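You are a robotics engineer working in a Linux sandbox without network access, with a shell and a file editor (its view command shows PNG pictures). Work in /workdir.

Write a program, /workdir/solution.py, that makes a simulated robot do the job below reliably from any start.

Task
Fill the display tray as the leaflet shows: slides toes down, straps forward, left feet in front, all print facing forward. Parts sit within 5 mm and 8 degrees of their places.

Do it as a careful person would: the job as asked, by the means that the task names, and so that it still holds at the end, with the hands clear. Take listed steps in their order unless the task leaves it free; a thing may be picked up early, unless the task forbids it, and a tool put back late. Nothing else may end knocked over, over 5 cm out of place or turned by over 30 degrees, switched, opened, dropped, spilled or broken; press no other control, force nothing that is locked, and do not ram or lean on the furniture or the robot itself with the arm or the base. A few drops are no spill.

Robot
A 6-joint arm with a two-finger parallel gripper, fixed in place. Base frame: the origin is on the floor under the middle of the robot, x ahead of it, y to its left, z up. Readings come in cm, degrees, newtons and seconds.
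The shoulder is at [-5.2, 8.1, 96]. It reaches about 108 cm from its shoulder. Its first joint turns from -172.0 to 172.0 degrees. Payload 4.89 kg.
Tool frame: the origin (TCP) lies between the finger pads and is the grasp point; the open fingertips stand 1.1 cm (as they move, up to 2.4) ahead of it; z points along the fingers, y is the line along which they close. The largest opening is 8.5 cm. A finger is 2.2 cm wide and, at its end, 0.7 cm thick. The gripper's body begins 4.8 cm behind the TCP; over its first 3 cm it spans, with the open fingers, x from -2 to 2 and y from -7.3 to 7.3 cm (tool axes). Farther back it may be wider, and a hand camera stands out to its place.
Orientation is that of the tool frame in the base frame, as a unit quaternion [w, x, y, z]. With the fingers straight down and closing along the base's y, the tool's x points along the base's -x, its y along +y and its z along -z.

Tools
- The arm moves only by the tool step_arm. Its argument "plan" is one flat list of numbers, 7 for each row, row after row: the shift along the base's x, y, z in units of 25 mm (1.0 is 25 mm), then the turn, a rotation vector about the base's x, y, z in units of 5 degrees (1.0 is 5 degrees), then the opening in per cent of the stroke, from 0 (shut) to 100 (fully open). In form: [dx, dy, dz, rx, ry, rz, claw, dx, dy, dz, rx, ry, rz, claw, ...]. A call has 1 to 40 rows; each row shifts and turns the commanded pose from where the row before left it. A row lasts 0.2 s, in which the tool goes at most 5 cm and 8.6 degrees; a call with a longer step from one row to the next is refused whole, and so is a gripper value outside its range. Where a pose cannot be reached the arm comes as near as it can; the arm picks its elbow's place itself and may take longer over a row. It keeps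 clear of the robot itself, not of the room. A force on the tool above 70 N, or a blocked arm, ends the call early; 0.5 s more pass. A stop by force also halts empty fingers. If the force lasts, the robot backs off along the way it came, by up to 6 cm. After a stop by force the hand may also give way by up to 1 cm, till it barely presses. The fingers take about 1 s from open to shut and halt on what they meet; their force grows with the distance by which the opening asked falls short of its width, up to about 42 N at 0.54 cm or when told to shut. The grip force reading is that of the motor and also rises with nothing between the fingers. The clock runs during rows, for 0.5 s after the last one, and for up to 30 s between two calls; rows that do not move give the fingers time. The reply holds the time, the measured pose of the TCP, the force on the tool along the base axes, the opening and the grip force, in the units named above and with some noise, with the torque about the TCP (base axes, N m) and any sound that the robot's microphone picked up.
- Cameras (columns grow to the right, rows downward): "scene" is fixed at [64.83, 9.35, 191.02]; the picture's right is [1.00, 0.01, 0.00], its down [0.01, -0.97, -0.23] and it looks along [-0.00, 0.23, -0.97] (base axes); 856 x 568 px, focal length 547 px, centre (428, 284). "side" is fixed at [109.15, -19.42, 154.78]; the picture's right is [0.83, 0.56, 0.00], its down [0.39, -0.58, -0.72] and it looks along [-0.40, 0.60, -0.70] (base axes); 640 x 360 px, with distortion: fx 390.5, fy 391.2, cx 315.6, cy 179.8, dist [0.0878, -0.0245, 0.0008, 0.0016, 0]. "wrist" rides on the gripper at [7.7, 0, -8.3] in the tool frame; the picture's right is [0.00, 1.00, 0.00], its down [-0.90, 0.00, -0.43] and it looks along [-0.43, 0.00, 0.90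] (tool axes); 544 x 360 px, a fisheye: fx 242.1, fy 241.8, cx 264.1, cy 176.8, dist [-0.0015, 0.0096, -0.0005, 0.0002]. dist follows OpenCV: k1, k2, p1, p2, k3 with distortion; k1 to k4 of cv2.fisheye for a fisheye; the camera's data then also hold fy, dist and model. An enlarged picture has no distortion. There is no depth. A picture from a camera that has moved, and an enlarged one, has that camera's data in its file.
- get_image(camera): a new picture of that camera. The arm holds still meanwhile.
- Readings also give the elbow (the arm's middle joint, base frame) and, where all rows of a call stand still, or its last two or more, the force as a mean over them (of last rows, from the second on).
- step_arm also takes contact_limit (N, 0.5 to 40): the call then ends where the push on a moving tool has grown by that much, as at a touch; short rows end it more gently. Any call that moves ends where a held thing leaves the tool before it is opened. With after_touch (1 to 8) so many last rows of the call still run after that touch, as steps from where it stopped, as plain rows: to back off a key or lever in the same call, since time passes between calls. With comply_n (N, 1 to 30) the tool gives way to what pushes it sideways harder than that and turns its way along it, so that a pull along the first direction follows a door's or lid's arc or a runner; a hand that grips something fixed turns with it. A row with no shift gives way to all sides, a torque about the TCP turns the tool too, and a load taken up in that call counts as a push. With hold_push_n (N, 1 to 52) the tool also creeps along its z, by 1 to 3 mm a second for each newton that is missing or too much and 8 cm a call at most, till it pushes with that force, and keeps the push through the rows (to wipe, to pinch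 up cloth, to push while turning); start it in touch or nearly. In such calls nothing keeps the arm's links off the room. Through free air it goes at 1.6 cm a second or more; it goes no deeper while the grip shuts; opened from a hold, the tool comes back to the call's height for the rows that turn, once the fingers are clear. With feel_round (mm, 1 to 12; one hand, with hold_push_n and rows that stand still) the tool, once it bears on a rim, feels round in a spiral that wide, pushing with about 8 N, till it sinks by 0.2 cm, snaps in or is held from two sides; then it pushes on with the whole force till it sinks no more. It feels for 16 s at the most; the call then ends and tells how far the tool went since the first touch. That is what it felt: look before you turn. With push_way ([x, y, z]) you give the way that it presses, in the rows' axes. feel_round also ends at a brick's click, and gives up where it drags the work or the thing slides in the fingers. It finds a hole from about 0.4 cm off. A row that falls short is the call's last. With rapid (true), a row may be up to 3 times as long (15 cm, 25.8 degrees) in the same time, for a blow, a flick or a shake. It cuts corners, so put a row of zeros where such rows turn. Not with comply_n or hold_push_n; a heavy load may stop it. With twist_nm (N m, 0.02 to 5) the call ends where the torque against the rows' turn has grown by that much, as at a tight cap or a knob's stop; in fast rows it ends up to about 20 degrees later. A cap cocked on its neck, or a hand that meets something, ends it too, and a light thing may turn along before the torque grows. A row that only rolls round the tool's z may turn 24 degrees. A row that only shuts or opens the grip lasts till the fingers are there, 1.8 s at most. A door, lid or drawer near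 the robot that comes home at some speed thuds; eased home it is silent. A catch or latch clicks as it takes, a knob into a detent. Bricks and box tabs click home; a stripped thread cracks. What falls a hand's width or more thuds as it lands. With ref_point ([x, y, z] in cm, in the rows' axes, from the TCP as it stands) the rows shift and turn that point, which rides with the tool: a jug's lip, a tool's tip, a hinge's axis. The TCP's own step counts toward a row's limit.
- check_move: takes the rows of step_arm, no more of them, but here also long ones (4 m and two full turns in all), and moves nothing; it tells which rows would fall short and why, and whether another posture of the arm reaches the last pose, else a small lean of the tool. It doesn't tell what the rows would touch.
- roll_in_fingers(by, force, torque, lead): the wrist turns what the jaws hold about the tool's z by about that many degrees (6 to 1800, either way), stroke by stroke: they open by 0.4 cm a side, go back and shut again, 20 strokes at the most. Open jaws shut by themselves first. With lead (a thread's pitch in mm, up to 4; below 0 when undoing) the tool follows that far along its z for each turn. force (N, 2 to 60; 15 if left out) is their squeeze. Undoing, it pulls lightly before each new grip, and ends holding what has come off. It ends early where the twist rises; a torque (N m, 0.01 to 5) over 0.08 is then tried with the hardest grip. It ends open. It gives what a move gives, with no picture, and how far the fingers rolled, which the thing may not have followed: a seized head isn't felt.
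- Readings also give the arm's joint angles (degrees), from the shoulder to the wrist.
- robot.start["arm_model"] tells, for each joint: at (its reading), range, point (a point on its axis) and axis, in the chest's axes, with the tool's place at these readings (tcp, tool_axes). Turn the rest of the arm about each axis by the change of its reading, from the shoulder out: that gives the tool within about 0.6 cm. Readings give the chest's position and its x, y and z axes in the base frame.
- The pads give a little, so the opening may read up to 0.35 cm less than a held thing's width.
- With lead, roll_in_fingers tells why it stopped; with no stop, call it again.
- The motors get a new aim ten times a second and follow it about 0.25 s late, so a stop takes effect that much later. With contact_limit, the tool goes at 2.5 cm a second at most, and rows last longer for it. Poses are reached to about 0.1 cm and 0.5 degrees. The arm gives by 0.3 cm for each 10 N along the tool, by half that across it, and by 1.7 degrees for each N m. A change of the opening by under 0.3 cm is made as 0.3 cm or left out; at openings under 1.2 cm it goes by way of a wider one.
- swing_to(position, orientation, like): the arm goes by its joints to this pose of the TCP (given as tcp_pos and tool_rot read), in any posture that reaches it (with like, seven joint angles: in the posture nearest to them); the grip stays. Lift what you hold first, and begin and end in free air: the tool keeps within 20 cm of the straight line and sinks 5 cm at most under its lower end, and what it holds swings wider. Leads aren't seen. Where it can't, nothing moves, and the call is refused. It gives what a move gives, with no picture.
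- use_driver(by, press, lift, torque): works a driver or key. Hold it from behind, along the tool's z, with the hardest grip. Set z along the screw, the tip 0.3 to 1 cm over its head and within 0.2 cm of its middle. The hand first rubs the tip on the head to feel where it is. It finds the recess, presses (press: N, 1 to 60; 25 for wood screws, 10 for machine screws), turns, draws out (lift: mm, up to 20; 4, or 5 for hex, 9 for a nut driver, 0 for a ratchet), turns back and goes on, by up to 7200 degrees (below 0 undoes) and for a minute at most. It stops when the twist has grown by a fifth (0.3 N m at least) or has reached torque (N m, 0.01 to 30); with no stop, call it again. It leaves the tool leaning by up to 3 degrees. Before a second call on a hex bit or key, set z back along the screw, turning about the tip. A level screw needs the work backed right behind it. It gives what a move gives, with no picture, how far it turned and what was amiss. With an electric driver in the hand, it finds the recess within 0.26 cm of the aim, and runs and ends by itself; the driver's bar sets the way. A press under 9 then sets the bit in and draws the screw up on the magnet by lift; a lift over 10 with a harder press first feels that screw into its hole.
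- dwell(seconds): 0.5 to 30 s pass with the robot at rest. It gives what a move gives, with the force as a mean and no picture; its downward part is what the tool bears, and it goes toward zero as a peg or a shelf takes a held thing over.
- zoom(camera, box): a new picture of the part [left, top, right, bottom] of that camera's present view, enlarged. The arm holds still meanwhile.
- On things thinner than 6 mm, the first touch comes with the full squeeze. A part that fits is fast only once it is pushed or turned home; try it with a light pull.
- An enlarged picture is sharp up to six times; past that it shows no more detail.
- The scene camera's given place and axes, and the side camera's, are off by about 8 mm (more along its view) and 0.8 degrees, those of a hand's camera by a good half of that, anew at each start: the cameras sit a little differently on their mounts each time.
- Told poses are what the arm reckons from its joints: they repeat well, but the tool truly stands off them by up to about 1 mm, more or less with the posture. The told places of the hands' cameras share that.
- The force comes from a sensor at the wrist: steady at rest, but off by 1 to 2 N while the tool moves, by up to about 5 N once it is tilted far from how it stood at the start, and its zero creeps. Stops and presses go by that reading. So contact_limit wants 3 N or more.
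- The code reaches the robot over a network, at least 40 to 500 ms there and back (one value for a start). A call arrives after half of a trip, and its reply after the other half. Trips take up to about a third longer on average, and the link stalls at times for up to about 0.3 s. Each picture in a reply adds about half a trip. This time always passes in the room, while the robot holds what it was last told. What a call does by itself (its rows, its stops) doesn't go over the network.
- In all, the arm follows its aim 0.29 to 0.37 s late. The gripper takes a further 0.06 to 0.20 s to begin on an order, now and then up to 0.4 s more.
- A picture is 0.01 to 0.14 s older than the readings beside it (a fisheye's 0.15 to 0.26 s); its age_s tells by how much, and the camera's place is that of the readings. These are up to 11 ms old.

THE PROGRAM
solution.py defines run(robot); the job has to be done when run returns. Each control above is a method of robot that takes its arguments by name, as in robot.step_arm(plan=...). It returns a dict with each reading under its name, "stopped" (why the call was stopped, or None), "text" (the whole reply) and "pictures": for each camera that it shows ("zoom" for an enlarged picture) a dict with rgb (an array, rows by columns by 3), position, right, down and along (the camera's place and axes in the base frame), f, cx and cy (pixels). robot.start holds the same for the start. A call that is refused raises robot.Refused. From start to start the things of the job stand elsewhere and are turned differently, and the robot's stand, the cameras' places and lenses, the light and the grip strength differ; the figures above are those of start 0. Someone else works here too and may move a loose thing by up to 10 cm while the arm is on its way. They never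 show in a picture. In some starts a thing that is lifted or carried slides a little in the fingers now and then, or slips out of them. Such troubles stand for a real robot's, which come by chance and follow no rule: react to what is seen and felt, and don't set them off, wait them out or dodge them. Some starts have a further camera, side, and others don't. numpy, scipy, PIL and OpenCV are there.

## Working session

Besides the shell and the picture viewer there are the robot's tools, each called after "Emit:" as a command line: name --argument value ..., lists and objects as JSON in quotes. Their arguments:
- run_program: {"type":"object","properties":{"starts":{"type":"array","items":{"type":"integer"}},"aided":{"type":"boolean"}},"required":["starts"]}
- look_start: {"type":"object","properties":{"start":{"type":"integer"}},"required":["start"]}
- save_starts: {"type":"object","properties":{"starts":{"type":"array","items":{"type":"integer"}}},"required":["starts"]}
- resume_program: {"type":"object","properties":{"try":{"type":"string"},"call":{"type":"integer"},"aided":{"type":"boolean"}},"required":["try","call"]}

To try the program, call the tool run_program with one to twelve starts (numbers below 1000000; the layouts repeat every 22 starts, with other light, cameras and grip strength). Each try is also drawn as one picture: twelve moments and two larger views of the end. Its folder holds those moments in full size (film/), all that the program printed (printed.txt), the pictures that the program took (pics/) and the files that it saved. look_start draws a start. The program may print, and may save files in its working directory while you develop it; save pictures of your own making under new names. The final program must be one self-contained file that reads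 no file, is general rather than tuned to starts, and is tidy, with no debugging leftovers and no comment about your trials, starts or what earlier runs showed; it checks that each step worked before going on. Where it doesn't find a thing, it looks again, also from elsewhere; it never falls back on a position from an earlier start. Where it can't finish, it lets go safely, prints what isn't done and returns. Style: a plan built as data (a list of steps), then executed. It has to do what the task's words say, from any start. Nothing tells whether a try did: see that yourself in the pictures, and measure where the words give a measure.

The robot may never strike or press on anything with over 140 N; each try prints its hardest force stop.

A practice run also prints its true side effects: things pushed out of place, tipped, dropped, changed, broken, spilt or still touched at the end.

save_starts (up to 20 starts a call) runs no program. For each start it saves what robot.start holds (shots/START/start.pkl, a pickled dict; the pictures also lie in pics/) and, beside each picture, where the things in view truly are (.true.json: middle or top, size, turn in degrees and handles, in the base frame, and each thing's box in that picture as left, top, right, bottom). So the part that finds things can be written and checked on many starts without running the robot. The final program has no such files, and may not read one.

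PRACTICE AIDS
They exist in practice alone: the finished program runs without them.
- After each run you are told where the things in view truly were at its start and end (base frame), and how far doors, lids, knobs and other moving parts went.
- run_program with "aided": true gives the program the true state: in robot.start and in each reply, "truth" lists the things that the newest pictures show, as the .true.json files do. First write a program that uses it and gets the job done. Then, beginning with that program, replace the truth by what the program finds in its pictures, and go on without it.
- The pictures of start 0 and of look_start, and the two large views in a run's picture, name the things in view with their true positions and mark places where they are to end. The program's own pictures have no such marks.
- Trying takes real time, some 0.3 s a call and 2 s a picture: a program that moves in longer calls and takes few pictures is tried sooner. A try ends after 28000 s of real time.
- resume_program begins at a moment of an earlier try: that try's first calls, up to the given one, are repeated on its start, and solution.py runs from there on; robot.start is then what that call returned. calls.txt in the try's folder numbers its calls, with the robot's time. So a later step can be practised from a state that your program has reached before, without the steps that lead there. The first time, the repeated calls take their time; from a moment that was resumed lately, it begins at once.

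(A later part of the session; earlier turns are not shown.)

```bash
cd /workdir && cat src/c_things.py src/d_cell.py
```

```text
# --------------------------------------------------------------------------------------- things

TABLE = 74.0
ON_TABLE = (3, 3, 0, 0, 0, 15)                   # spread of a pose that only slides and turns

# The tray's origin lies on the table under its middle, with x to the right and y to the rear.
TRAY_X, TRAY_Y, WALL, RIM, BACK_RIM, FLOOR = 13.75, 6.1, 0.3, 10.1, 11.3, 0.4
TRAY_PARTS = [corners((-TRAY_X, -TRAY_Y, 0), (TRAY_X, TRAY_Y, RIM)),
              corners((WALL - TRAY_X, TRAY_Y - WALL, 0), (TRAY_X - WALL, TRAY_Y, BACK_RIM))]
TRAY_WALLS = [((-TRAY_X, y0, 0), (TRAY_X, y1, z)) for y0, y1, z in
              ((-TRAY_Y, TRAY_Y, FLOOR), (-TRAY_Y, WALL - TRAY_Y, RIM), (5.1, 5.4, RIM), (TRAY_Y - WALL, TRAY_Y, BACK_RIM))]
TRAY_WALLS += [((x, -TRAY_Y, 0), (x + WALL, TRAY_Y, RIM)) for x in (-TRAY_X, TRAY_X - WALL)]
TRAY_RIM = np.vstack(
    [strip(np.array([-13, y, z]), np.array([13, y, z]), Y) for y, z in ((-5.95, RIM), (5.25, RIM), (5.95, BACK_RIM))]
    + [strip(np.array([x, -5.6, RIM]), np.array([x, 4.9, RIM]), X, step=0.25) for x in (-13.6, 13.6)])
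TRAY_PATTERN = [("blue", z, -13.5, 13.5, -5.9, 5.9, 0.3) for z in (1, RIM)]
TRAY_PATTERN += [("blue", z, -13.5, 13.5, -6.1, -5.8, 0.15) for z in (1, RIM - 0.5)]
TRAY_PATTERN += [("blue", RIM, *side, 0.1) for side in ((-13.7, -13.4, -6, 6), (13.4, 13.7, -6, 6))]
TRAY_PATTERN += [("blue", BACK_RIM - 0.3, -13.5, 13.5, 5.7, 6.0, 0.1)]
TRAY_PATTERN += [("blue", z, *side, -0.1) for z in (1, RIM) for side in
                 ((-15.5, -14.2, -6, 6), (14.2, 15.5, -6, 6), (-13, 13, -8, -6.6), (-13, 13, 7.2, 8.5))]


def tray_outline(eye):
    return [("blue", outline(TRAY_PARTS, eye, 0.5))]


def tray_rim(eye):
    return [("rim", TRAY_RIM)]


# A slide's origin lies under its middle, with y toward the toe. Rows of a right sole: y, left and right side.
SOLE = np.array([(-7.43, -0.4, 0.4), (-7.2, -1.1, 1.05), (-6.9, -1.55, 1.5), (-6.5, -1.85, 1.8), (-6, -2.05, 2.0),
                 (-5, -2.2, 2.17), (-3, -2.2, 2.2), (-1.3, -2.33, 2.33), (0, -2.55, 2.5), (2, -2.9, 2.78),
                 (3.5, -2.97, 2.8), (5, -2.9, 2.6), (6, -2.62, 2.22), (6.5, -2.35, 1.9), (7, -1.85, 1.4),
                 (7.28, -1.35, 0.9), (7.45, -0.65, 0.25)])


def slide_parts(foot):
    """The heel, the forefoot and the strap as convex parts."""
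    rim = np.vstack([SOLE[:, [2, 0]], SOLE[::-1, [1, 0]]])
    inward = unit(np.roll(rim, -1, 0) - np.roll(rim, 1, 0))[:, ::-1] * (-1, 1)
    spring = 0.055 * np.maximum(rim[:, 1] - 4.3, 0) ** 2
    rings = np.array([np.c_[rim + inset * inward, z + spring] for z, inset in
                      ((0.05, 0.6), (0.45, 0.22), (0.9, 0.02), (1.35, 0), (1.7, 0.13), (1.95, 0.4))])
    arc = np.radians(np.arange(0, 181, 15))
    rise = np.sin(arc) ** 0.8
    strap = np.vstack([np.c_[x + half * np.cos(arc), y + lean * rise, 1.6 + (top - 1.6) * rise] for x, half, y, lean, top in
                       ((0, 2.38, -1.3, 0.45, 4.72), (-0.08, 2.78, 4.1, -0.35, 3.55))])
    parts = [rings[:, rim[:, 1] <= -3].reshape(-1, 3), rings[:, abs(rim[:, 1] + 2) < 1.1].reshape(-1, 3),
             rings[:, rim[:, 1] > -2].reshape(-1, 3), strap]
    return [part * (1 if foot == "right" else -1, 1, 1) for part in parts]


SLIDE_PARTS = {foot: slide_parts(foot) for foot in ("left", "right")}


def slide_pattern(colour):
    inside = [(-1.8, 1.8, -7, -1.5, 0.45), (-2.4, 2.4, -1.5, 6.5, 0.55)]
    outside = [(-3.6, -2.8, -7, -2), (2.8, 3.6, -7, -2), (-4.4, -3.6, 0, 7), (3.6, 4.4, 0, 7), (-2, 2, -9, -8),
               (-2, 2, 8, 9)]
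    return [(colour, 1.7, *patch) for patch in inside] + [(colour, 1.7, *patch, -0.12) for patch in outside]


def slide_cues(colour, foot):
    return lambda eye: [(colour, outline(SLIDE_PARTS[foot], eye))]


def slide_appearance(colour, foot):
    rim = np.vstack([SOLE[[0, 3, 5, 7, 9, 11, 13, 16]][:, [side, 0]] for side in (1, 2)])
    rim = np.c_[rim, np.zeros(len(rim))] * (1 if foot == "right" else -1, 1, 1)
    inside = [0.95 * rim + 0.5 * Z, 0.95 * rim + 1.6 * Z, SLIDE_PARTS[foot][3][2::2] - 0.15 * Z]
    beside = [rim * (1.4, 1.15, 1) + Z, grid([0], [-6, -3, 6.5], [-2, 5]), grid([-3, 3], [1], [-1.5, 5.5])]
    return Appearance([(colour, np.vstack(inside))], [(colour, np.vstack(beside))])


def read_foot(view, pose):
    """How well the print on a slide's heel matches each of the two words."""
    def sharpened(image):
        return image - cv2.GaussianBlur(image, (0, 0), 4)

    heel = sharpened(view.flattened(view.channel("bright"), pose @ shift(0, -5.8, 1.4), 50, 0.04)[::-1])
    match = {}
    for foot, size in (("left", (56, 16)), ("right", (57, 13))):
        word = cv2.putText(np.zeros((120, 500), np.uint8), foot.upper(), (20, 100), cv2.FONT_HERSHEY_SIMPLEX, 3, 255, 11)
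        x, y, w, h = cv2.boundingRect(word)
        word = cv2.resize(word[y:y + h, x:x + w].astype(np.float32), size, interpolation=cv2.INTER_AREA)
        word = -cv2.GaussianBlur(np.pad(word, ((1, 1), (0, 0))), (0, 0), 0.8)[:, 7:-7]
        match[foot] = cv2.matchTemplate(heel[32:70, 18:83], sharpened(word), cv2.TM_CCOEFF_NORMED).max()
    return match


# Cards, clips and the star stand upright: the origin is the middle of the top edge, x runs along it
# and the print faces -y.
LONG, SHORT, HEADER = 13.4, 5.4, 13.3            # half lengths
DIVIDER_HEIGHT, HEADER_HEIGHT, STAND = 9.5, 16.55, 0.5
COLUMN, RACK_PITCH, DIVIDER_Y = 6.8, 3.5, -0.35
LONG_SLOTS, SHORT_SLOTS = [(x, -0.6, -4.7) for x in (-COLUMN, 0, COLUMN)], [(0, -4.8, -8.9)]


def card_ring(half, height, cut):
    """The corners of a card, in order. Those at the top are cut off."""
    side = np.array([(half - cut, 0, 0), (half, 0, -cut), (half, 0, -height)])
    return np.vstack([side, side[::-1] * (-1, 1, 1)])


def card_appearance(ring, slots, front=None):
    """Slots are rows of x and the heights of their two ends."""
    half, _, bottom = ring[2]
    marks = [edge(a, b, Y, 2.2 + half / 12) for a, b in zip(ring, np.roll(ring, -1, 0)) if norm(b - a) > 1]
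    marks += [edge((x, 0, a), (x, 0, b), Y, 1.5) for x, a, b in slots]
    plain = [("plain", grid(half * np.array([-0.88, -0.63, -0.25, 0.25, 0.63, 0.88]), [0],
                            bottom * np.array([0.12, 0.37, 0.63, 0.88])))]
    return Appearance(front or plain, plain, np.vstack(marks))


def card_cues(ring, slots, printed):
    """All the edges of a card that lies in the open."""
    body = np.vstack([ring - 0.15 * Y, ring + 0.15 * Y])
    marks = [strip(np.array([x, 0, a]), np.array([x, 0, b]), X, 0.34, 0.25) for x, a, b in slots]
    return lambda eye: [("hues", np.vstack([outline([body], eye, 0.4), *marks]))] + (header_print(eye) if printed else [])


def card_ends(half, eye, top, bottom):
    """Marks along the upright edges of a card, between two heights."""
    marks = outline([corners((-half, -0.15, bottom), (half, 0.15, top))], eye, 0.15)
    return marks[(marks[:, 2] > bottom + 0.01) & (abs(marks[:, 0]) > half - 0.01)]


def divider_cues(half, depth=7.0):
    top = strip(-X * (half - 0.2), X * (half - 0.2), Y)

    def cues(eye):
        marks = [card_ends(half, eye, 0, -depth)]
        if half == LONG and abs(eye[1]) > 6:
            marks += [strip(np.array([x, 0, -1.0]), np.array([x, 0, -3.5]), X, 0.34, 0.3) for x in (-COLUMN, 0, COLUMN)]
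        return [("bright", top), ("hues", np.vstack(marks))]
    return cues


def divider_pattern(half, rows=(0,)):
    height, share = STAND + DIVIDER_HEIGHT, 1 / len(rows)
    patches = [(-half, half, -0.1, 0.1, 1), (-half, half, -0.7, -0.4, -0.5), (-half, half, 0.4, 0.7, -0.5),
               (-half - 2, -half - 0.4, -0.1, 0.1, -0.15), (half + 0.4, half + 2, -0.1, 0.1, -0.15)]
    return [("line", height, x0, x1, y + y0, y + y1, weight * share) for y in rows for x0, x1, y0, y1, weight in patches]


HEADER_PATTERN = [("red", 14.2, -6, 6, -0.3, 0.3, 1.2), ("blue", 5.5, -12.5, 12.5, -0.3, 0.3, 0.2),
                  ("blue", 7.2, -12.5, 12.5, -0.3, 0.3, 0.3)]
HEADER_PATTERN += [("grey", z, -12.5, 12.5, -0.2, 0.2, 0.2) for z in (9.9, 12.3, 16.3)]
HEADER_PATTERN += [(name, z, x - 0.5, x + 0.5, -0.3, 0.3, weight) for side in (-1, 1) for name, z, x, weight in
                   (("blue", 7.2, side * 12.4, 0.1), ("blue", 7.2, side * 14, -0.1), ("red", 14.2, side * 8.3, -0.3))]


def wave(height, swing, crest, period):
    x = np.arange(-12.8, 13, 0.4)
    points = np.c_[x, np.full_like(x, -0.15), height + swing * np.cos(2 * np.pi * (x - crest) / period)]
    way = unit(np.gradient(points, axis=0))
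    return np.c_[points, way, np.cross(way, Y)]


HEADER_FRONT = [("grey", grid([-11.5, -9, 9, 11.5], [0], [-1.4, -4, -6.8])),
                ("blue", grid([-12, -7, -2.3, 2.3, 7, 12], [0], [-11, -15.2]))]
HEADER_TOP = strip(-X * 11.8, X * 11.8, Y)
HEADER_WAVES = np.vstack([wave(-8.15, 0.4, 2.2, 8.87), wave(-9.7, 0.3, 5.0, 6.65)])
HEADER_LOGO = np.vstack([edge((-6.6, -0.15, -1.9), (-6.6, -0.15, -4), -X, 0.15),
                         edge((6.65, -0.15, -2.9), (6.65, -0.15, -4), X, 0.15)])


def header_print(eye):
    return [("hues", HEADER_WAVES), ("red", HEADER_LOGO)] if eye[1] < -3.5 else []


def header_cues(eye):
    sides = card_ends(HEADER, eye, -1.3, -10.5)
    return [("hues", np.vstack([HEADER_TOP, sides[sides[:, 2] < -1.4]]))] + header_print(eye)


# The origin of a clip, and of the star, is the top of the block that joins its legs.
CLIP_HALF, CLIP_BLOCK, CLIP_ON_RAIL, RAIL_PITCH, STAR_MIDDLE, STAR_RADIUS = 1.8, 0.4, 4.6, 5.5, 1.85, 2.25


def clip_body(half):
    return np.array([(x, y, z) for x in (-half, half) for y, z in ((-0.35, 0), (0.35, 0), (0.35, -2.2), (-0.35, -3))])


STAR_PARTS = [clip_body(1.0)] + [
    np.array([(r * np.sin(np.radians(a)), y, STAR_MIDDLE + r * np.cos(np.radians(a))) for y in (-0.15, 0.15)
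              for r, a in ((0, 0), (1.75, k - 18), (STAR_RADIUS, k), (1.75, k + 18))]) for k in range(0, 360, 36)]


def clip_parts(colour):
    return STAR_PARTS if colour == "red" else [clip_body(CLIP_HALF)]


def clip_cues(colour):
    return lambda eye: [(colour, outline(clip_parts(colour), eye, 0.12))]


def clip_appearance(colour):
    body, *rays = clip_parts(colour)
    inside, beside = ([body.mean(0) + share * (body - body.mean(0)) for share in shares] for shares in
                      ((0.9, 0.5), ((1.5, 1, 0.6), (1.5, 1, 1.5))))
    if rays:
        ring = np.array([ray[2] for ray in rays]) * (1, 0, 1) - STAR_MIDDLE * Z
        inside.append(0.8 * ring + STAR_MIDDLE * Z)
        beside = [beside[0], 1.3 * ring[ring[:, 2] > -1] + STAR_MIDDLE * Z]
    return Appearance([(colour, np.vstack(inside))], [(colour, np.vstack(beside))])


def clip_pattern(colour):
    half, top = 1.0 if colour == "red" else CLIP_HALF, CLIP_ON_RAIL
    pattern = [(top - 0.3, 0.2 - half, half - 0.2, -0.2, 0.2, 0.5), (top - 2.4, 0.2 - half, half - 0.2, -0.4, -0.2, 0.5),
               (top - 4, -half, half, -0.9, -0.4, -0.3)]
    pattern += [(top - 1.5, x - 0.5, x + 0.5, -0.3, 0.1, -0.25) for x in (-half - 0.9, half + 0.9)]
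    if colour == "red":
        pattern += [(top + 3.0, -1, 1, -0.1, 0.1, 0.3), (top + 0.8, -1.5, 1.5, -0.1, 0.1, 0.3)]
    pattern += [(top + (4.6 if colour == "red" else 0), -half, half, 0.9, 1.8, -0.3)]
    return [(colour, *patch) for patch in pattern]


CLIP_FACE = np.vstack([edge((-1.7, -0.35, -3), (1.7, -0.35, -3), -Z, 0.12)]
                      + [edge((side * CLIP_HALF, -0.35, -0.7), (side * CLIP_HALF, -0.35, -2.9), side * X, 0.12)
                         for side in (-1, 1)])

# The leaflet leans back from the middle of its lower edge.
LEAFLET_BOUNDS = [((-22.5, 0.55 * z - 0.5, 0), (22.5, 24, z + 4)) for z in range(0, 25, 4)]
LEAFLET_PATTERN = [("wood", 0, -21, 21, -2.5, -0.5, 1), ("grey", 0, -21, 21, 0.5, 2.5, 1), ("wood", 9, -20, 20, 4, 6, -1),
                   ("grey", 0, -30, -22.5, 0.5, 2.5, -0.7), ("grey", 0, -21, -17, 0.5, 2.5, 0.4),
                   ("blue", 9, -20, 20, 4, 12, 2)]

# What the leaflet shows, in the tray's frame.
COLUMNS = {"pink": -1.5 * COLUMN, "green": -0.5 * COLUMN, "orange": 0.5 * COLUMN, "purple": 1.5 * COLUMN}
SHORT_SIDES = {"left": -1, "middle": 0, "right": 1}
SOLE_Y = {"right": 4.82, "left": -0.75}          # where the soles stand: right feet behind, left feet in front
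SLOT_Y, SLOT_FLOOR, STAR_X = 5.6, 5.6, 10.1


# ------------------------------------------------------------------------------ moving and looking

TABLE_BOX = (shift(z=TABLE), np.array([-200, -200, -9]), np.array([200, 200, 0]))


def dip(tool, *gaps):
    """How far the arm has to rise for the hand, at these openings, to stay clear of the table."""
    balls = np.vstack([np.r_[hand_balls(gap), np.c_[fingertips(gap), np.zeros(8)]] for gap in gaps])
    return max(0, 0.15 - clearance(tool, balls, [TABLE_BOX]))


class Thing:
    """Boxes that the arm keeps off. A thing stands on the table, or rides on another or on the arm."""

    def __init__(self, cell, *bounds):
        self.cell, self.bounds = cell, np.array(bounds, float)
        self.base = self.local = None
        cell.things.append(self)

    @property
    def pose(self):
        return self.local if self.base is None else self.base.pose @ self.local

    def locate(self, pose, base=None):
        self.base, self.local = base, pose if base is None else inv(base.pose) @ pose

    def boxes(self, seen_from=np.eye(4)):
        return [(inv(seen_from) @ self.pose, *box) for box in self.bounds]

    def points(self, step):
        return np.vstack([grid(*(span(a, b, step) for a, b in zip(*box))) for box in self.bounds])

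    def height_at(self, pose):
        """How high over the table its lowest point is at this pose."""
        return apply(pose, self.points(99))[:, 2].min() - TABLE


class Cell:
    """The arm, its cameras and what is known to stand round it."""

    def __init__(self, robot):
        self.robot, self.arm = robot, Arm(robot)
        self.wrist, self.overhead = Camera(), Camera()
        self.things = []

    @property
    def held(self):
        return next((thing for thing in self.things if thing.base is self.arm), None)

    def obstacles(self, *but, seen_from=np.eye(4)):
        but = (self.held, *but)
        return [box for thing in self.things if thing.local is not None and thing not in but
                for box in thing.boxes(seen_from)]

    def balls(self, gap):
        """Balls that cover the hand and what it holds."""
        if not self.held:
            return hand_balls(gap)
        points = apply(self.held.local, self.held.points(3.0))
        return np.vstack([hand_balls(self.arm.width), np.c_[points, np.full(len(points), 0.3)]])

    def room(self, tool, gap, *but):
        """How far the empty hand and the arm are, at this pose, from all but the given things."""
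        return clearance(tool, hand_balls(gap), self.obstacles(*but)) if reachable(tool) else -99

    def travel(self, goal, gap=STROKE):
        """Go to a pose over whatever stands in between. An empty hand opens to gap on the way."""
        arm = self.arm
        arm.gap = arm.gap if self.held else gap
        balls, start = self.balls(max(gap, min(arm.width, STROKE))), arm.pose
        boxes = self.obstacles() + [TABLE_BOX]
        at_ends = min(2.5, clearance(start, balls, boxes), clearance(goal, balls, boxes))
        routes = []
        for level in range(0 if norm(at(goal) - at(start)) < 12 else 18, 50, 4):
            up, down = ([pose] + [drawn_in(shift(z=rise) @ pose)
                                  for rise in span(0, max(0, TABLE + level - at(pose)[2]), 3.5)[1:]]
                        for pose in (start, goal))
            across = sweep_round(up[-1], down[-1])
            lack = max(wanted - clearance(pose, balls, boxes)
                       for poses, wanted in ((up + down, at_ends), (across, 2.5)) for pose in poses)
            routes.append((lack, up[1:] + across + down[-2::-1]))
            if lack < 0.1:
                break
        self.go(min(routes, key=lambda item: item[0])[1])

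    def go(self, poses):
        if not self.arm.follow(poses):
            raise Trouble(f"the arm did not get through ({self.arm.stopped})")

    def rise(self, height, step=2.0):
        self.go([drawn_in(pose, 0.4) for pose in straight(self.arm.pose, shift(z=height) @ self.arm.pose, step)])

    def lower(self, *goals, limit=5.0):
        """Go down through the poses, or till the hand meets something. Returns the height that is left."""
        legs = zip((self.arm.pose, *goals), goals)
        self.arm.follow([pose for leg in legs for pose in straight(*leg, 0.5)], touch=limit)
        return at(self.arm.pose)[2] - at(goals[-1])[2]

    def snap(self, target, radius):
        """A picture from the hand of a point's surroundings."""
        local = apply(inv(self.arm.pose @ shift(*CAMERA) @ turn(Y, -CAMERA_TILT) @ turn(Z, 90)), target)
        lens = self.robot.start["pictures"]["wrist"]
        size = np.array(lens["rgb"].shape[1::-1])
        half = np.clip(lens["f"] * np.arctan(radius / norm(local)), 45, size[1] / 2 - 1)
        spot = (lens["cx"], lens["cy"]) + lens["f"] * np.arctan2(norm(local[:2]), local[2]) * unit(local[:2])
        spot = np.clip(spot, half, size - half)
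        reply = self.robot.zoom(camera="wrist", box=[float(v) for v in (*(spot - half), *(spot + half))])
        return View(reply["pictures"]["zoom"], self.wrist, self.arm.pose, self.arm.width)

    def look(self, target, azimuth, pitch, distance, radius, roll=0.0):
        """Point the hand's camera at a target along an azimuth, pitch away from straight down."""
        place = target + distance * apply(turn(Z, azimuth) @ turn(Y, -pitch), Z)
        for _ in range(60):
            ahead, back = unit(target - place), -heading(azimuth + roll)
            back = unit(back - ahead * (back @ ahead))
            tool = frame(place, np.c_[back, np.cross(ahead, back), ahead]) @ turn(Y, 13) @ shift(*-CAMERA)
            if solve_arm(tool)[1] < 1:
                place = place - outward(place)
            elif solve_arm(tool)[0][1] < JOINT_RANGE[1, 0]:
                place = place + 2 * outward(place)
            elif not reachable(tool):
                azimuth += 10 if solve_arm(tool)[0][5] > 0 else -10
                place = place + outward(place)
            elif clearance(tool, self.balls(STROKE), self.obstacles()) < 3:
                place = place + 1.5 * Z
            else:
                self.travel(tool)
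                return self.snap(target, radius)
        raise Trouble("there is no place to look from")

    def look_down(self, target, distance, radius):
        return self.look(target, bearing(outward(target)), 8, distance, radius)

    def look_about(self, target, azimuths, pitch, distance, radius):
        """Views of a point from above and from several sides."""
        return [self.look(target, bearing(outward(target)) + azimuth, pitch if azimuth else 5, distance, radius)
                for azimuth in azimuths]

    def look_overhead(self):
        rows, columns = self.robot.start["pictures"]["scene"]["rgb"].shape[:2]
        return View(self.robot.zoom(camera="scene", box=[0, 0, columns, rows])["pictures"]["zoom"], self.overhead)
```

```bash
cd /workdir && sed -n 1,360p src/e_parts.py
```

```text
# ---------------------------------------------------------------------------------------- the tray

def yaw_of(pose):
    return bearing(pose[:3, 0])


def on_table(pose):
    return shift(*at(pose)[:2], TABLE) @ turn(Z, yaw_of(pose))


def face_grip(x, depth, flip=0, lean=0, tilt=0):
    """The tool's pose on an upright flat thing, with the pads on its faces, depth under its top.

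    The tool leans within the thing's plane, and tilts out of it.
    """
    tool = shift(x, 0, -depth) @ DOWN @ turn(Z, flip) @ shift(z=-fingertip(0.3))
    return about((x, 0, 0.9 - depth), turn(Y, lean) @ turn(X, tilt)) @ tool


def tipped(pose, pivot, grip, spare=0.5):
    """The pose of an upright thing, tipped forward about a point as far as the arm's reach asks."""
    poses = [pose @ about(pivot, turn(X, angle)) for angle in range(40)]
    return next((pose for pose in poses if solve_arm(pose @ grip)[1] >= spare), poses[-1])


class Tray(Thing):
    def __init__(self, cell):
        super().__init__(cell, *TRAY_WALLS)

    def look(self, azimuth, pitch, distance, radius, roll=0.0, spot=(0, 0, RIM)):
        return self.cell.look(apply(self.pose, spot), yaw_of(self.pose) + 90 + azimuth, pitch, distance, radius, roll)

    def sight(self, view):
        """Take the tray's rough pose from a wide view. Returns whether it shows there."""
        view.camera.balance([view])
        middle = at(view.pose) + view.pose[:3, 2] * (TABLE - at(view.pose)[2]) / view.pose[2, 2]
        (score, pose), = scan([view], TRAY_PATTERN, middle, 55, bearing(outward(middle)) + np.arange(-180, 0, 4), 0.6)
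        self.locate(pose)
        return score > 0.4

    def calibrate(self):
        """Learn from several views of the tray how the hand's camera is mounted. Returns the views if they fit."""
        camera = self.cell.wrist
        views = [self.look(azimuth, pitch, distance, 20, roll) for azimuth, pitch, distance, roll in
                 ((0, 35, 36, 0), (0, 5, 32, 0), (0, 12, 32, -80), (-70, 35, 32, 0), (70, 35, 32, 0))]
        camera.balance(views)
        (_, pose), = scan(views, TRAY_PATTERN, at(self.pose), 12, yaw_of(self.pose) + np.arange(-20, 21, 2), 0.3)
        error = np.zeros(6)
        for cues, reaches in ((tray_outline, (1.5, 1, 0.6, 0.4, 0.3)), (tray_rim, (0.25, 0.2, 0.15, 0.1, 0.1, 0.1))):
            numbers, share = adjust(views, cues, lambda v, view: inv(view.told @ nudge(error + v[6:])) @ pose @ nudge(v),
                                    ON_TABLE + (0.5, 0.5, 0.9, 0.6, 0.6, 0.6), reaches)
            pose, error = pose @ nudge(numbers), error + numbers[6:]
        self.locate(pose)
        if share > 0.45:
            camera.error = error
            return views

    def track(self, *views):
        """Bring the pose up to date. Returns False if the tray is not about where it was."""
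        riders = [thing for thing in self.cell.things if thing.base in (self, self.cell.arm)]
        boxes = [box for thing in riders for box in thing.boxes(self.pose)]
        rough = fit(views, unhidden(tray_outline, boxes), self.pose, (0.5, 0.5, 0, 0, 0, 2), (0.8, 0.5, 0.3))[0]
        pose, share = max((fit(views, unhidden(tray_rim, boxes), start, (0.2, 0.2, 0, 0, 0, 1), (0.25, 0.15, 0.1, 0.1))
                           for start in (self.pose, rough)), key=lambda item: item[1])
        if share > 0.3:
            self.locate(pose)
        return share > 0.3

    def find(self):
        """Look where the tray was last seen, then round that place from other sides."""
        if self.track(self.look(0, 5, 30, 19)):
            return
        last = self.pose
        for azimuth in (0, 40, -40):
            views = [self.look(azimuth, pitch, 44, 30) for pitch in (5, 35)]
            for _, pose in scan(views, TRAY_PATTERN, at(last), 22, yaw_of(last) + np.arange(-46, 47, 2), 0.3, 2):
                self.locate(fit(views, tray_outline, pose, ON_TABLE, (1.5, 1, 0.6))[0])
                if self.track(self.look(0, 5, 30, 19)):
                    return
                self.locate(last)
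        raise Trouble("the tray is not to be found")

    def views(self, angles, distance, radius, spot=(0, 0, RIM)):
        """Views of a spot of the tray, with the tray's pose brought up to date."""
        for _ in range(2):
            views = [self.look(*pair, distance, radius, spot=spot) for pair in angles]
            if self.track(*views):
                break
            self.find()
        return views

    def drag(self, way):
        """Take the tray by its front wall and slide it over the table."""
        cell, wall = self.cell, shift(0, WALL / 2 - TRAY_Y, RIM) @ face_grip(0, 2.2)
        cell.travel(shift(z=5) @ self.pose @ wall, 2.4)
        if not self.track(cell.snap(apply(self.pose, (0, 0, RIM)), 25)) or cell.lower(self.pose @ wall) > 0.5:
            raise Trouble("the fingers did not get onto the tray's wall")
        cell.arm.grip(0)
        cell.go(straight(cell.arm.pose, shift(*way) @ cell.arm.pose, 0.4))
        self.locate(shift(*way) @ self.pose)
        cell.arm.grip(2.4)
        cell.rise(6)
        self.find()


# --------------------------------------------------------------------------------------- the parts

@dataclass(eq=False)
class Hold:
    """A way to take a part: the tool's pose in the part's frame, the opening, and the part's width there."""
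    pose: np.ndarray
    gap: float
    width: float = 0.3
    cost: float = 0.0


class Part(Thing):
    """A thing that is found, taken, put on its seat and looked at there.

    One that has fallen, or is not found where it should be, is astray: it is sought in any pose,
    and picked up by whichever of its holds the hand has room for.
    """

    stages = ()                                  # paths of (height over the seat, aim behind it), each after a look
    aims = ((0, 0), (0, 0), (-0.1, 0), (0.1, 0))  # further behind and aside, try by try
    release = 1.5                                # by how much the fingers open there
    ends = (-1, 0.5)                             # between which heights over its end the last path has to stop
    tolerance = (0.45, 0.45, 0.5, 7, 7, 7)       # along and about its own axes
    least_share = 0.33                           # of its edges, that has to show on the seat
    lying = np.eye(4)                            # how it is best laid on the table
    sag = 1.2                                    # how much higher than planned the table may keep the fingers

    def __init__(self, cell, name, seat, *bounds):
        super().__init__(cell, *bounds)
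        self.name, self.tray, self.seat = name, cell.tray, seat
        self.middle = (self.bounds.min((0, 1)) + self.bounds.max((0, 1))) / 2
        self.home = self.hold = None             # where it stood when it was taken, and by which hold
        self.ready = False                       # whether it can go to its seat as it is held
        self.astray = self.mended = self.done = False
        self.tried = []                          # tool poses that it was sought with in vain, or picked up with astray

    @property
    def grip(self):
        return inv(self.local)

    @property
    def target(self):
        return self.tray.pose @ self.seat

    def locate(self, pose, base=None, astray=False):
        super().locate(pose, base)
        self.astray = astray

    def ease(self):
        return 0.0

    def advance(self):
        """Take the next step toward the seat. Returns whether the part sits well."""
        if self.astray:
            self.rescue()
        elif self.base is None:
            self.take()
        elif self.base is not self.tray and self.ready:
            self.put()
        elif self.base is not self.tray:
            self.set_down()
        elif not self.sits() and not self.astray:
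            self.mend()
        return self.done

    def find(self):
        """Look where the part was last seen, then wider and from other sides."""
        if self.pose is not None and self.examine(self.pose):
            return
        for views in self.cell.lookouts(self):
            if any(self.examine(pose) for pose in self.candidates(views)):
                return
        self.astray = self.pose is not None
        raise Trouble("it is not to be found")

    def approach(self, tool, gap):
        """Come in along the fingers, gently."""
        arm, start = self.cell.arm, drawn_in(tool @ shift(z=-5), 0.5)
        self.cell.travel(start, gap)
        arm.follow(straight(start, tool, 0.5), touch=6)
        if norm(at(arm.pose) - at(tool)) > 0.6:
            arm.follow(straight(arm.pose, start, 1.0))
            raise Trouble("the fingers met something on their way to it")

    def seize(self, hold, ready):
        self.hold, self.ready = hold, ready
        self.locate(self.pose, self.cell.arm)
        self.cell.arm.grip(0)

    def goal(self, height, behind=0.0, aside=0.0):
        """The tool's pose that has the held part this far over and behind its seat, and along its own x."""
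        return shift(*(height * Z + behind * self.tray.pose[:3, 1])) @ self.target @ shift(aside) @ self.grip

    @property
    def entry(self):
        return self.goal(*self.stages[0][0])

    def bring(self):
        self.cell.travel(drawn_in(self.entry, 0.5))

    def put(self):
        """Lower the part to its seat. Where it catches, lift it, look again and aim a little differently."""
        self.bring()
        for aim in self.aims:
            if all(self.feed(stage, *aim) for stage in self.stages):
                return self.let_go(self.target, self.tray)
            self.cell.rise(max(0, (at(self.entry) - at(self.cell.arm.pose))[2]), 1.0)
        self.ready = False
        raise Trouble("it catches on its way in")

    def feed(self, stage, further, aside):
        self.align()
        start, *path = (self.goal(height, behind + further, aside) for height, behind in stage)
        self.cell.arm.settle(start)
        low, high = self.ends if stage is self.stages[-1] else Part.ends
        return low < self.cell.lower(*path) < high

    def let_go(self, pose, base=None):
        self.cell.arm.grip(self.hold.width + self.release)
        self.locate(pose, base)
        self.cell.rise(6.5)

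    def judge(self, views):
        """Measure the part on its seat. Returns its pose, None if it doesn't show there, and whether it sits well."""
        pose, share = self.measure(views)
        error = inv(self.target) @ pose
        close = all(abs(np.r_[at(error), rotation_vector(error)]) < self.tolerance)
        return (pose, close) if share > self.least_share else (None, False)

    def sits(self):
        """Look at the part on its seat, and tell whether it sits well."""
        spot = np.maximum(at(self.seat), (-99, -99, RIM))
        pose, self.done = self.judge(self.tray.views(self.checks, 28, 18, spot))
        if pose is None:
            self.locate(self.pose, astray=True)
        elif self.done or not self.astray:
            self.locate(pose, self.tray)
        return self.done

    def mend(self):
        """Take hold of a part that is nearly seated. Move it home or, every other time, lift it out again."""
        self.approach(self.pose @ self.mending.pose, self.mending.gap)
        self.seize(self.mending, True)
        self.mended = not self.mended
        if self.mended:
            self.cell.lower(self.goal(0), limit=8)
            self.let_go(self.target, self.tray)
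        else:
            self.cell.rise(self.stages[0][0][0], 1.0)

    def rescue(self):
        """See whether the part has fallen onto its seat or back to where it stood. If not, seek it and pick it up."""
        def near(pose):
            return pose is not None and norm((at(pose) - at(self.pose))[:2]) < 8

        if near(self.target) and self.sits() or near(self.home) and self.examine(self.home):
            return
        self.hunt()
        if self.lies_well() and self.examine(on_table(self.pose)):
            return
        hold, tool = self.best_hold()
        self.tried.append(tool)
        self.approach(tool, hold.gap)
        self.seize(hold, False)
        self.cell.rise(4, 0.5)

    def lies_well(self):
        return False

    def hunt(self):
        """Find the part round the place where it was lost, however it lies."""
        cell, size = self.cell, norm(self.bounds.max((0, 1)) - self.middle)
        seeds = [shift(z=-share * self.height_at(self.pose)) @ self.pose for share in (0, 0.4, 0.8, 1.2)]
        spot = np.r_[apply(self.pose, self.middle)[:2], TABLE + 5]
        flips = [about(self.middle, turn(*flip)) for flip in ((X, 0), (X, 180), (Y, 180), (Z, 180), (Y, 90), (Y, -90))]
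        boxes = cell.obstacles(self)
        decoys = [box for part in cell.parts.values() if part is not self and part.pose is not None
                  and self.colour and part.colour == self.colour for box in part.boxes()]
        for azimuths, distance, radius in (((-100, -45, 0, 45, 100), 40, 24), ((-70, 0, 20, 70), 48, 40)):
            wide = cell.look_about(spot, azimuths, 40, distance, radius)
            for rough in Hunt(self.appearance, wide, boxes, decoys).best(seeds, 2):
                views = cell.look_about(apply(rough, self.middle), (80, 10, 0, -80), 42, 20 + size, 3 + 1.2 * size)
                hunt = Hunt(self.appearance, views, boxes, decoys)
                poses = hunt.best([rough @ flip for flip in flips], 3)
                fits = [fit(views, unhidden(self.loose_cues, cell.obstacles(self, seen_from=pose)), pose, (1, 1, 1, 8, 8, 8))
                        for pose in [rough, *poses[1:]] + [poses[0] @ flip for flip in flips]]
                pose, share = max(fits, key=lambda item: item[1] + hunt.score(item[0][None])[0])
                if share > 0.45 and hunt.score(pose[None])[0] > 0.1:
                    return self.locate(pose, astray=True)
        raise Trouble("it is not to be found")

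    def leaves_room(self, grip, gap):
        """Whether the open hand stays clear of the part itself."""
        balls = hand_balls(gap)
        return all(distance_to(apply(grip, balls[:, :3]), [(np.eye(4), *box) for box in self.bounds]) > balls[:, 3])

    def times_tried(self, tool):
        return sum(norm(at(tool) - at(other)) < 3 and tool[:3, 2] @ other[:3, 2] > 0.9 for other in self.tried)

    def best_hold(self):
        """The hold for which the hand has most room, and the tool's pose for it."""
        cell, options = self.cell, []
        for hold in self.holds:
            tool = self.pose @ hold.pose
            if tool[2, 2] > -0.25 or not reachable(tool) or (rise := dip(tool, hold.gap, hold.width)) > self.sag:
                continue
            tool = shift(z=rise) @ tool
            options.append((hold.cost + 0.6 * (1 + tool[2, 2]) + 0.3 * rise + 0.5 * self.times_tried(tool), hold, tool))
        best = (-99, None, None)
        for cost, hold, tool in sorted(options, key=lambda option: option[0]):
            if 0.8 - cost > best[0]:
                way = [tool @ shift(z=-back) for back in (0, 2.5, 5)] + [shift(z=4) @ tool @ shift(z=-5)]
                room = min(0.8, *(cell.room(drawn_in(pose, 0.5), hold.gap, self) for pose in way))
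                if room > -0.6 and room - cost > best[0]:
                    best = (room - cost, hold, tool)
        if best[1] is None:
            raise Trouble("the hand has no room to take it")
        return best[1:]

    def laid(self, grip):
        """The ways to lay the part down from this grip, the truest first; from a slanting one it topples flat."""
        poses = [turn(axis, angle) @ self.lying @ shift(*-self.middle)
                 for angle in (0, 25, -25, 50, -50, 65, -65) for axis in (X, Y)]
        return [(k, pose) for k, pose in enumerate(poses) if k != 1 and (pose @ grip)[2, 2] < -0.3]

    def rest(self):
        """A pose on bare table in which the hand can leave the part."""
        spots = self.cell.bare_spots(self)
        for (_, laid), spot in product(self.laid(self.grip), spots[::1 + len(spots) // 600]):
            pose = shift(z=-self.height_at(spot @ laid)) @ spot @ laid
            rise = dip(pose @ self.grip, self.hold.gap)
            if rise < 1.5 and self.cell.room(shift(z=rise) @ pose @ self.grip, self.hold.gap) > 1.5:
                return shift(z=rise) @ pose
        raise Trouble("there is no room to lay it down")

    def lay(self, pose):
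        cell = self.cell
        cell.travel(drawn_in(shift(z=4) @ pose @ self.grip, 0.5))
        cell.lower(pose @ self.grip, limit=4)
        cell.arm.grip(self.hold.gap)
        self.locate(pose)
        cell.go([drawn_in(tool, 0.5) for tool in straight(cell.arm.pose, cell.arm.pose @ shift(z=-6), 1.5)])


class Upright(Part):
    """A flat part that stands upright in a holder and is pinched by its faces."""

    checks = ((0, 5), (25, 45))
    play = (0.05, 0.2, 0.05, 0, 0.3, 0.5)        # how far it may seem to lie off its grip

    def __init__(self, cell, name, seat, holder, *bounds):
        super().__init__(cell, name, seat, *bounds)
        self.holder, self.half, self.height = holder, self.bounds[..., 0].max(), -self.bounds[..., 2].min()
```

```bash
cd /workdir && sed -n 360,700p src/e_parts.py
```

```text
        self.holder, self.half, self.height = holder, self.bounds[..., 0].max(), -self.bounds[..., 2].min()

    def take(self):
        self.find()
        cell, grip, self.home = self.cell, self.usual.pose, self.pose
        fingers = at(grip @ shift(z=fingertip(0.3)))
        cell.travel(tipped(shift(z=4.5) @ self.pose, fingers, grip) @ grip, self.usual.gap)
        view = cell.snap(at(self.pose), 9)
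        pose, share = fit([view], self.cues, self.pose, (0.1, 0.5, 0, 0, 0, 1), (0.4, 0.3, 0.2, 0.12))
        if share < 0.4:
            raise Trouble("it has moved")
        if cell.lower(tipped(pose, fingers, grip) @ grip) > 0.5:
            raise Trouble("the fingers met something over it")
        self.locate(tipped(pose, (0, -1.8, TABLE - at(pose)[2]), grip, 1.3))
        cell.go(straight(cell.arm.pose, self.pose @ grip, 0.5, 1.5))
        self.seize(self.usual, True)
        cell.go(straight(cell.arm.pose, cell.arm.pose @ shift(z=-3), 1.0))

    def seize(self, hold, ready):
        """The pads turn the part square to themselves, and bring it to the middle."""
        super().seize(hold, ready)
        across = max(self.local[:3, :2].T, key=lambda axis: abs(axis[1]))
        axis = np.cross(across * np.sign(across[1]), Y)
        self.local = about((0, 0, 1.5), turn(unit(axis), np.degrees(np.arcsin(norm(axis))))) @ self.local
        self.local[1, 3] = 0

    def align(self):
        """Measure the held part and the tray in one picture, so that the camera's errors cancel."""
        view = self.cell.snap(at(self.pose) - self.height * Z, 30)
        if not self.tray.track(view):
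            raise Trouble("the tray has moved")
        local, share = fit([view], self.cues, self.local, self.play, (0.3, 0.2, 0.12, 0.08), held=True)
        self.local = local if share > 0.4 else self.local


# --------------------------------------------------------------------------------------- the cards

class Card(Upright):
    colour, sag, ends, least_share = None, 0.15, (-1, 3), 0.47
    aims = ((0, 0), (0, 0.25), (0, -0.25), (-0.1, 0), (0.1, 0))

    def __init__(self, cell, name, seat, holder, ring, slots, front=None):
        half, _, bottom = ring[2]
        super().__init__(cell, name, seat, holder, ((-half, -0.2, bottom), (half, 0.2, 0)))
        self.appearance, self.loose_cues = card_appearance(ring, slots, front), card_cues(ring, slots, bool(front))
        self.footprint, self.mending = (2 * half + 2, 5), self.usual

    def stand(self, pose):
        self.locate(pose)
        self.holder.locate(on_table(pose))

    def measure(self, views):
        return fit(views, self.seated_cues, self.target, (0.5, 0.5, 0.5, 4, 4, 4))

    def rim(self, side):
        """The middle of the edge that lies this many degrees round from the top, half its length, and the way across."""
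        half, across = (self.half, self.height) if side % 180 == 0 else (self.height / 2, 2 * self.half)
        return shift(z=-self.height / 2) @ turn(Y, side) @ shift(z=across / 2), half, across

    @cached_property
    def holds(self):
        holds = []
        for side in (0, 90, -90, 180):
            rim, half, _ = self.rim(side)
            for x, flip, lean, tilt in product(span(1.9 - half, half - 1.9, 3.6), (0, 180), (0, 25, -25, 45, -45),
                                               (0, 18, -18, 35, -35)):
                pose, gap = rim @ face_grip(x, 1.9, flip, lean, tilt), 1.7 + abs(tilt) / 40
                if self.leaves_room(pose, gap):
                    holds.append(Hold(pose, gap, cost=abs(side) / 400 + abs(x) / 50 + abs(lean) / 300 + abs(tilt) / 70))
        return holds

    def held_side(self):
        """The edge over which the fingers reach."""
        def remoteness(side):
            tool = inv(self.rim(side)[0]) @ self.grip @ shift(z=fingertip(0.3))
            return 3 * tool[2, 2] - at(tool)[2] + abs(side) / 150
        return min((0, 90, -90, 180), key=remoteness)

    def set_down(self):
        """Stand the card on the table and slide the loosened fingers along its edge: to the corner that is nearer
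        the top or, on the top edge, to the usual hold."""
        if self.symmetric and self.local[1, 1] < 0:
            self.local = self.local @ turn(Z, 180)
        cell, side = self.cell, self.held_side()
        rim, half, across = self.rim(side)
        flip, way = 180 * (self.local[1, 1] < 0), -np.sign(side)
        x, depth = (way * (half - 1.9), 1.9) if side else self.pinch
        level, askew, final = (rim @ face_grip(x, depth, flip, *angles) for angles in ((0, 0), (0, 32), (45 * way, 0)))
        path, stand = straight(self.grip, level, 0.8, 4), shift(z=across) @ inv(rim)
        spot = next((spot for spot in cell.bare_spots(self) if all(
            cell.room(shift(z=z) @ spot @ stand @ tool, 2.5) > 2 for tool in (self.grip, level, askew, final) for z in (0, 7)
        )), None)
        if spot is None:
            raise Trouble("there is no room to stand it")
        cell.travel(shift(z=7) @ spot @ stand @ self.grip)
        if cell.lower(shift(z=-0.5) @ spot @ stand @ self.grip, limit=9) > 5:
            raise Trouble("it met something over the table")
        cell.arm.grip(1.3)
        self.locate(spot @ stand, astray=True)
        cell.go([self.pose @ tool for tool in path])
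        cell.arm.grip(2.5)
        cell.go(straight(cell.arm.pose, self.pose @ askew, 0.8, 4))
        self.locate(spot @ shift(self.sight_standing(spot, stand)) @ stand, astray=True)
        cell.go(straight(cell.arm.pose, self.pose @ final, 0.8, 4))
        self.seize(self.usual, not side)
        cell.rise(3)

    def sight_standing(self, spot, stand):
        """How far along its lower edge the card stands from the spot. It may lean between the open fingers."""
        view = self.cell.snap(apply(self.cell.arm.pose, (4, 0, 6)), 12)

        def fitted(guess):
            numbers, share = adjust([view], self.loose_cues, lambda v, _: inv(view.pose) @ spot @ nudge(guess + v) @ stand,
                                    (0.7, 0.4, 0, 3, 0, 3), (0.7, 0.5, 0.3, 0.2, 0.12, 0.12))
            return share, guess[0] + numbers[0]

        share, offset = max(map(fitted, grid(span(-2, 2, 0.8), [0], [0], (-4, 0, 4), [0], [0])))
        return offset if share > 0.4 else 0


class Divider(Card):
    symmetric = True

    def __init__(self, cell, name, seat, holder, half, slots):
        super().__init__(cell, name, seat @ shift(z=FLOOR + DIVIDER_HEIGHT), holder, card_ring(half, DIVIDER_HEIGHT, 0), slots)
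        self.cues, self.seated_cues = divider_cues(half), divider_cues(half, 2)

    def examine(self, pose):
        views = [self.cell.look(at(pose) - Z, yaw_of(pose) + azimuth, *rest) for azimuth, *rest in self.looks]
        (_, pose), = scan(views, divider_pattern(self.half), at(pose), 1.6, yaw_of(pose) + span(-4, 4, 0.5), 0.07)
        pose, share = fit(views, self.cues, pose @ shift(z=STAND + self.height), (1, 1, 0, 0, 0, 3),
                          (0.5, 0.3, 0.2, 0.12, 0.12))
        if share > 0.6:
            self.stand(pose)
        return share > 0.6


class LongDivider(Divider):
    looks = ((90, 40, 27, 17), (90, 0, 27, 17))
    pinch = (3.4, 2.5)
    usual = Hold(face_grip(*pinch), 2.5)
    stages = ([(11.4, 0), (6.6, 0)], [(6.6, 0), (-0.1, 0)])
    tolerance = (0.45, 0.45, 0.5, 5, 1.5, 1.5)

    def __init__(self, cell, name, stand):
        super().__init__(cell, name, shift(0, DIVIDER_Y), stand, LONG, LONG_SLOTS)

    def candidates(self, views):
        found = scan(views, divider_pattern(LONG), at(self.tray.pose), 35, np.arange(180), 0.14, 3)
        return [pose @ turn(Z, 0 if pose[:3, 1] @ outward(at(pose)) > 0 else 180) @ shift(z=STAND + self.height)
                for _, pose in found]


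class ShortDivider(Divider):
    looks = ((-80, 35, 24, 11), (0, 5, 22, 11))
    pinch = (-2.5, 2.2)
    usual = Hold(face_grip(*pinch), 1.8)
    stages = ([(11.4, 0), (-0.1, 0)],)

    def __init__(self, cell, name, column, rack):
        super().__init__(cell, name, shift(column * COLUMN, DIVIDER_Y) @ turn(Z, 90), rack, SHORT, SHORT_SLOTS)
        self.in_rack = shift(0, -column * RACK_PITCH, STAND + DIVIDER_HEIGHT)

    def racked(self):
        return [part for part in self.cell.parts.values()
                if isinstance(part, ShortDivider) and part.base is None and (part is self or not part.astray)]

    def candidates(self, views):
        pattern = divider_pattern(SHORT, [at(part.in_rack)[1] for part in self.racked()])
        yaws = yaw_of(self.tray.pose) + np.arange(-10, 150, 2)
        return [pose @ self.in_rack for _, pose in scan(views, pattern, at(self.tray.pose), 60, yaws, 0.14, 3)]

    def stand(self, pose):
        self.holder.locate(pose @ inv(self.in_rack))
        for part in self.racked():
            part.locate(self.holder.pose @ part.in_rack)


class Header(Card):
    symmetric, pinch = False, (0, 2.8)
    usual = Hold(face_grip(*pinch), 4.0)
    cues = seated_cues = staticmethod(header_cues)
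    tolerance = (0.45, 0.7, 0.45, 5, 3, 3)
    stages = ([(8, -0.2), (5.0, -0.2)], [(5.0, 0.08), (-0.7, 0.08)])
    aims, ends = ((0, 0), (0, 0), (-0.15, 0), (0, 0.25), (0, -0.25)), (0.15, 3.5)

    def __init__(self, cell, name, stand):
        super().__init__(cell, name, shift(0, SLOT_Y, SLOT_FLOOR + HEADER_HEIGHT), stand,
                         card_ring(HEADER, HEADER_HEIGHT, 1.3), [], HEADER_FRONT)

    def candidates(self, views):
        found = scan(views, HEADER_PATTERN, at(self.tray.pose), 40, yaw_of(self.tray.pose) + np.arange(-70, 70, 2), 0.3)
        return [pose @ shift(z=STAND + self.height) for _, pose in found]

    def examine(self, pose):
        views = [self.cell.look(at(pose) - 5 * Z, yaw_of(pose) + azimuth, pitch, 34, 19)
                 for azimuth, pitch in ((75, 50), (110, 25))]
        (_, pose), = scan(views, HEADER_PATTERN, at(pose), 3, yaw_of(pose) + span(-6, 6, 1), 0.2)
        pose, share = fit(views, header_cues, pose @ shift(z=STAND + self.height), (1, 1, 0.1, 2, 0, 4),
                          (1, 0.7, 0.5, 0.3, 0.2, 0.12))
        if share > 0.55:
            self.stand(pose)
        return share > 0.55

    def reached(self, foot, spare=0.5):
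        """The tool's pose that has the card's lower edge at foot, with the card tipped as far as the reach asks."""
        return tipped(foot @ shift(z=self.height), -self.height * Z, self.grip, spare) @ self.grip

    def goal(self, *aim):
        return self.reached(super().goal(*aim) @ self.local @ shift(z=-self.height))

    def feed(self, stage, *aim):
        """A card that has slid down in the fingers meets the wall in front of its slot early, and so shows how far."""
        fed = super().feed(stage, *aim)
        slid = at(inv(self.target) @ self.pose)[2] - (RIM - SLOT_FLOOR)
        if not fed and stage is self.stages[0] and slid < 2.3:
            self.local = self.local @ shift(z=-slid)
        return fed

    def bring(self):
        """Lift the card and come in from behind, over the back wall."""
        end = self.target @ shift(0, 0.2, 8.8 - self.height)
        foot = self.pose @ shift(z=-self.height)
        if apply(inv(end), at(foot))[1] < -2 or norm((at(foot) - at(self.home))[:2]) > 25:
            foot = end @ shift(0, 4, 2)
            self.cell.travel(self.reached(foot, 0.8))
        start = shift(z=at(foot)[2] - TABLE) @ on_table(foot)
        above = shift(z=max(0, at(end)[2] - at(start)[2])) @ start
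        self.cell.go([self.reached(foot, 0.8) for foot in straight(start, above, 1.5) + straight(above, end, 1.5, 3)])


# --------------------------------------------------------------------------------------- the clips

def end_grip(height, width, tilt=0, flip=0):
    """Across a clip's width, with the fingertips at this height, and the tool tilted toward the front."""
    tool = shift(z=height) @ DOWN @ turn(Z, 90 + flip) @ shift(z=-fingertip(width))
    return Hold(about((0, 0, height + 0.6), turn(X, tilt)) @ tool, width + 1.4, width)


class Rail(Thing):
    """The clips sit in a row on its blade, with the star at the right end."""

    def __init__(self, cell):
        super().__init__(cell, ((-14, -2, 0), (14, 2, 1)), ((-14, -0.4, 0), (14, 0.4, CLIP_ON_RAIL)))

    def inspect(self):
        """Look along the rail, and lay it through the clips. Returns the view, and their rough poses by colour."""
        view = self.cell.look(at(self.pose) + 3 * Z, yaw_of(self.pose) + 90, 45, 26, 19)
        yaws = yaw_of(self.pose) + span(-24, 24, 6)
        found = {colour: pose for colour in (*COLUMNS, "red") for score, pose in
                 scan([view], clip_pattern(colour), at(self.pose), 16, yaws, 0.15) if score > 0.6}
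        if "red" in found:
            ways = [-apply(inv(found["red"]), at(pose)) for pose in found.values()]
            way = max((way for way in ways if way[0] > 8 and abs(bearing(way)) < 15), key=norm, default=X)
            self.locate(found["red"] @ turn(Z, bearing(way)) @ shift(-2 * RAIL_PITCH))
        return view, found


class Clip(Upright):
    usual, mending = Hold(face_grip(0, 0.75), 2.4, 0.7), end_grip(-0.3, 2 * CLIP_HALF)
    across = (-1.8, 2 * CLIP_HALF)               # where, and how wide, it is taken when it lies astray
    stages = ([(3.4, -0.3), (2.15, -0.3), (2.15, 0.12), (1.3, 0.12)],)
    checks, ends, release = ((0, 50),), (-1, 0.3), 0.6
    play = (0.04, 0.2, 0.6, 0, 6, 1)
    lying, footprint = turn(X, -90), (10, 10)

    def __init__(self, cell, name, colour, seat, rail):
        body = np.vstack(clip_parts(colour))
        super().__init__(cell, name, seat @ shift(z=CLIP_BLOCK), rail, (body.min(0), body.max(0)))
        self.colour, self.appearance = colour, clip_appearance(colour)
        self.cues = self.loose_cues = clip_cues(colour)

    def candidates(self, views):
        yaws = yaw_of(self.tray.pose) + np.arange(-90, 90, 10)
        (_, star), = scan(views, clip_pattern("red"), at(self.tray.pose), 45, yaws, 0.2)
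        self.holder.locate(star @ shift(-2 * RAIL_PITCH))
        return [star @ shift(z=CLIP_ON_RAIL)]

    def stand(self, pose):
        self.locate(pose)

    def examine(self, _):
        """Look for the clip along the rail."""
        view, found = self.holder.inspect()
        if (pose := found.get(self.colour)) is None:
            return False
        views = [view, self.cell.look(at(pose) + 4 * Z, yaw_of(pose) + 180, 12, 18, 6)]
        (_, pose), = scan(views, clip_pattern(self.colour), at(pose), 1.5, yaw_of(pose) + span(-9, 9, 3), 0.1)
        pose, share = fit(views, self.cues, pose @ shift(z=CLIP_ON_RAIL), (1, 1, 0, 0, 0, 6),
                          (0.4, 0.3, 0.2, 0.12, 0.12))
        if share > 0.45:
            self.locate(pose)
        return share > 0.45

    def align(self):
        close = self.cell.snap(at(self.pose) - 2 * Z, 6)
        if not self.tray.track(close, self.cell.snap(at(self.pose), 30)):
            raise Trouble("the tray has moved")
        play = self.play if self.hold is self.usual else (0.05, 0.2, 0.3, 4, 0, 0)
        local, share = fit([close], self.cues, self.local, play, (0.7, 0.4, 0.3, 0.2, 0.12, 0.08), held=True)
        self.local = local if share > 0.4 else self.local

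    def measure(self, views):
        return fit(views, lambda eye: [(self.colour, CLIP_FACE)], self.target, (0.7, 0, 0.7, 0, 4, 0),
                   (1.4, 0.8, 0.5, 0.3, 0.2, 0.12))

    def fits_seat(self, grip):
        return -0.05 < grip[1, 2] < 0.8 and grip[2, 2] < 0

    @cached_property
    def holds(self):
        holds = [end_grip(*self.across, tilt, flip) for tilt in range(-165, 181, 15) for flip in (0, 180)]
        return [replace(hold, cost=0 if self.fits_seat(hold.pose) else 0.5 + self.laid(hold.pose)[0][0] / 25)
                for hold in holds if self.laid(hold.pose)]

    def seize(self, hold, ready):
        super().seize(hold, self.fits_seat(hold.pose))

    def set_down(self):
        self.lay(self.rest())
        self.astray = True


class Star(Clip):
    """The header leans either way in its slot, so the star's long leg first pushes it to the back."""

    usual = mending = Hold(face_grip(0, -1.4), 2.4, 0.7)
    across = (STAR_MIDDLE - 0.6, 2 * STAR_RADIUS)
    stages = ([(3.4, -0.7), (2.15, -0.7), (2.15, 0.45), (1.0, 0.45), (-0.7, 0.15)],)
    ends, tolerance = (0.3, 1.2), (0.45, 0.7, 0.45, 8, 8, 8)

    def __init__(self, cell, name, rail):
        super().__init__(cell, name, "red", shift(STAR_X, SLOT_Y, SLOT_FLOOR + HEADER_HEIGHT), rail)

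    def goal(self, *aim):
        return tipped(super().goal(*aim) @ self.local, -2.2 * Z, self.grip) @ self.grip

    def measure(self, views):
        return fit(views, self.cues, self.target, (0.7, 0.1, 0.7, 0, 4, 0), (1.4, 0.8, 0.5, 0.3, 0.2, 0.12))
```

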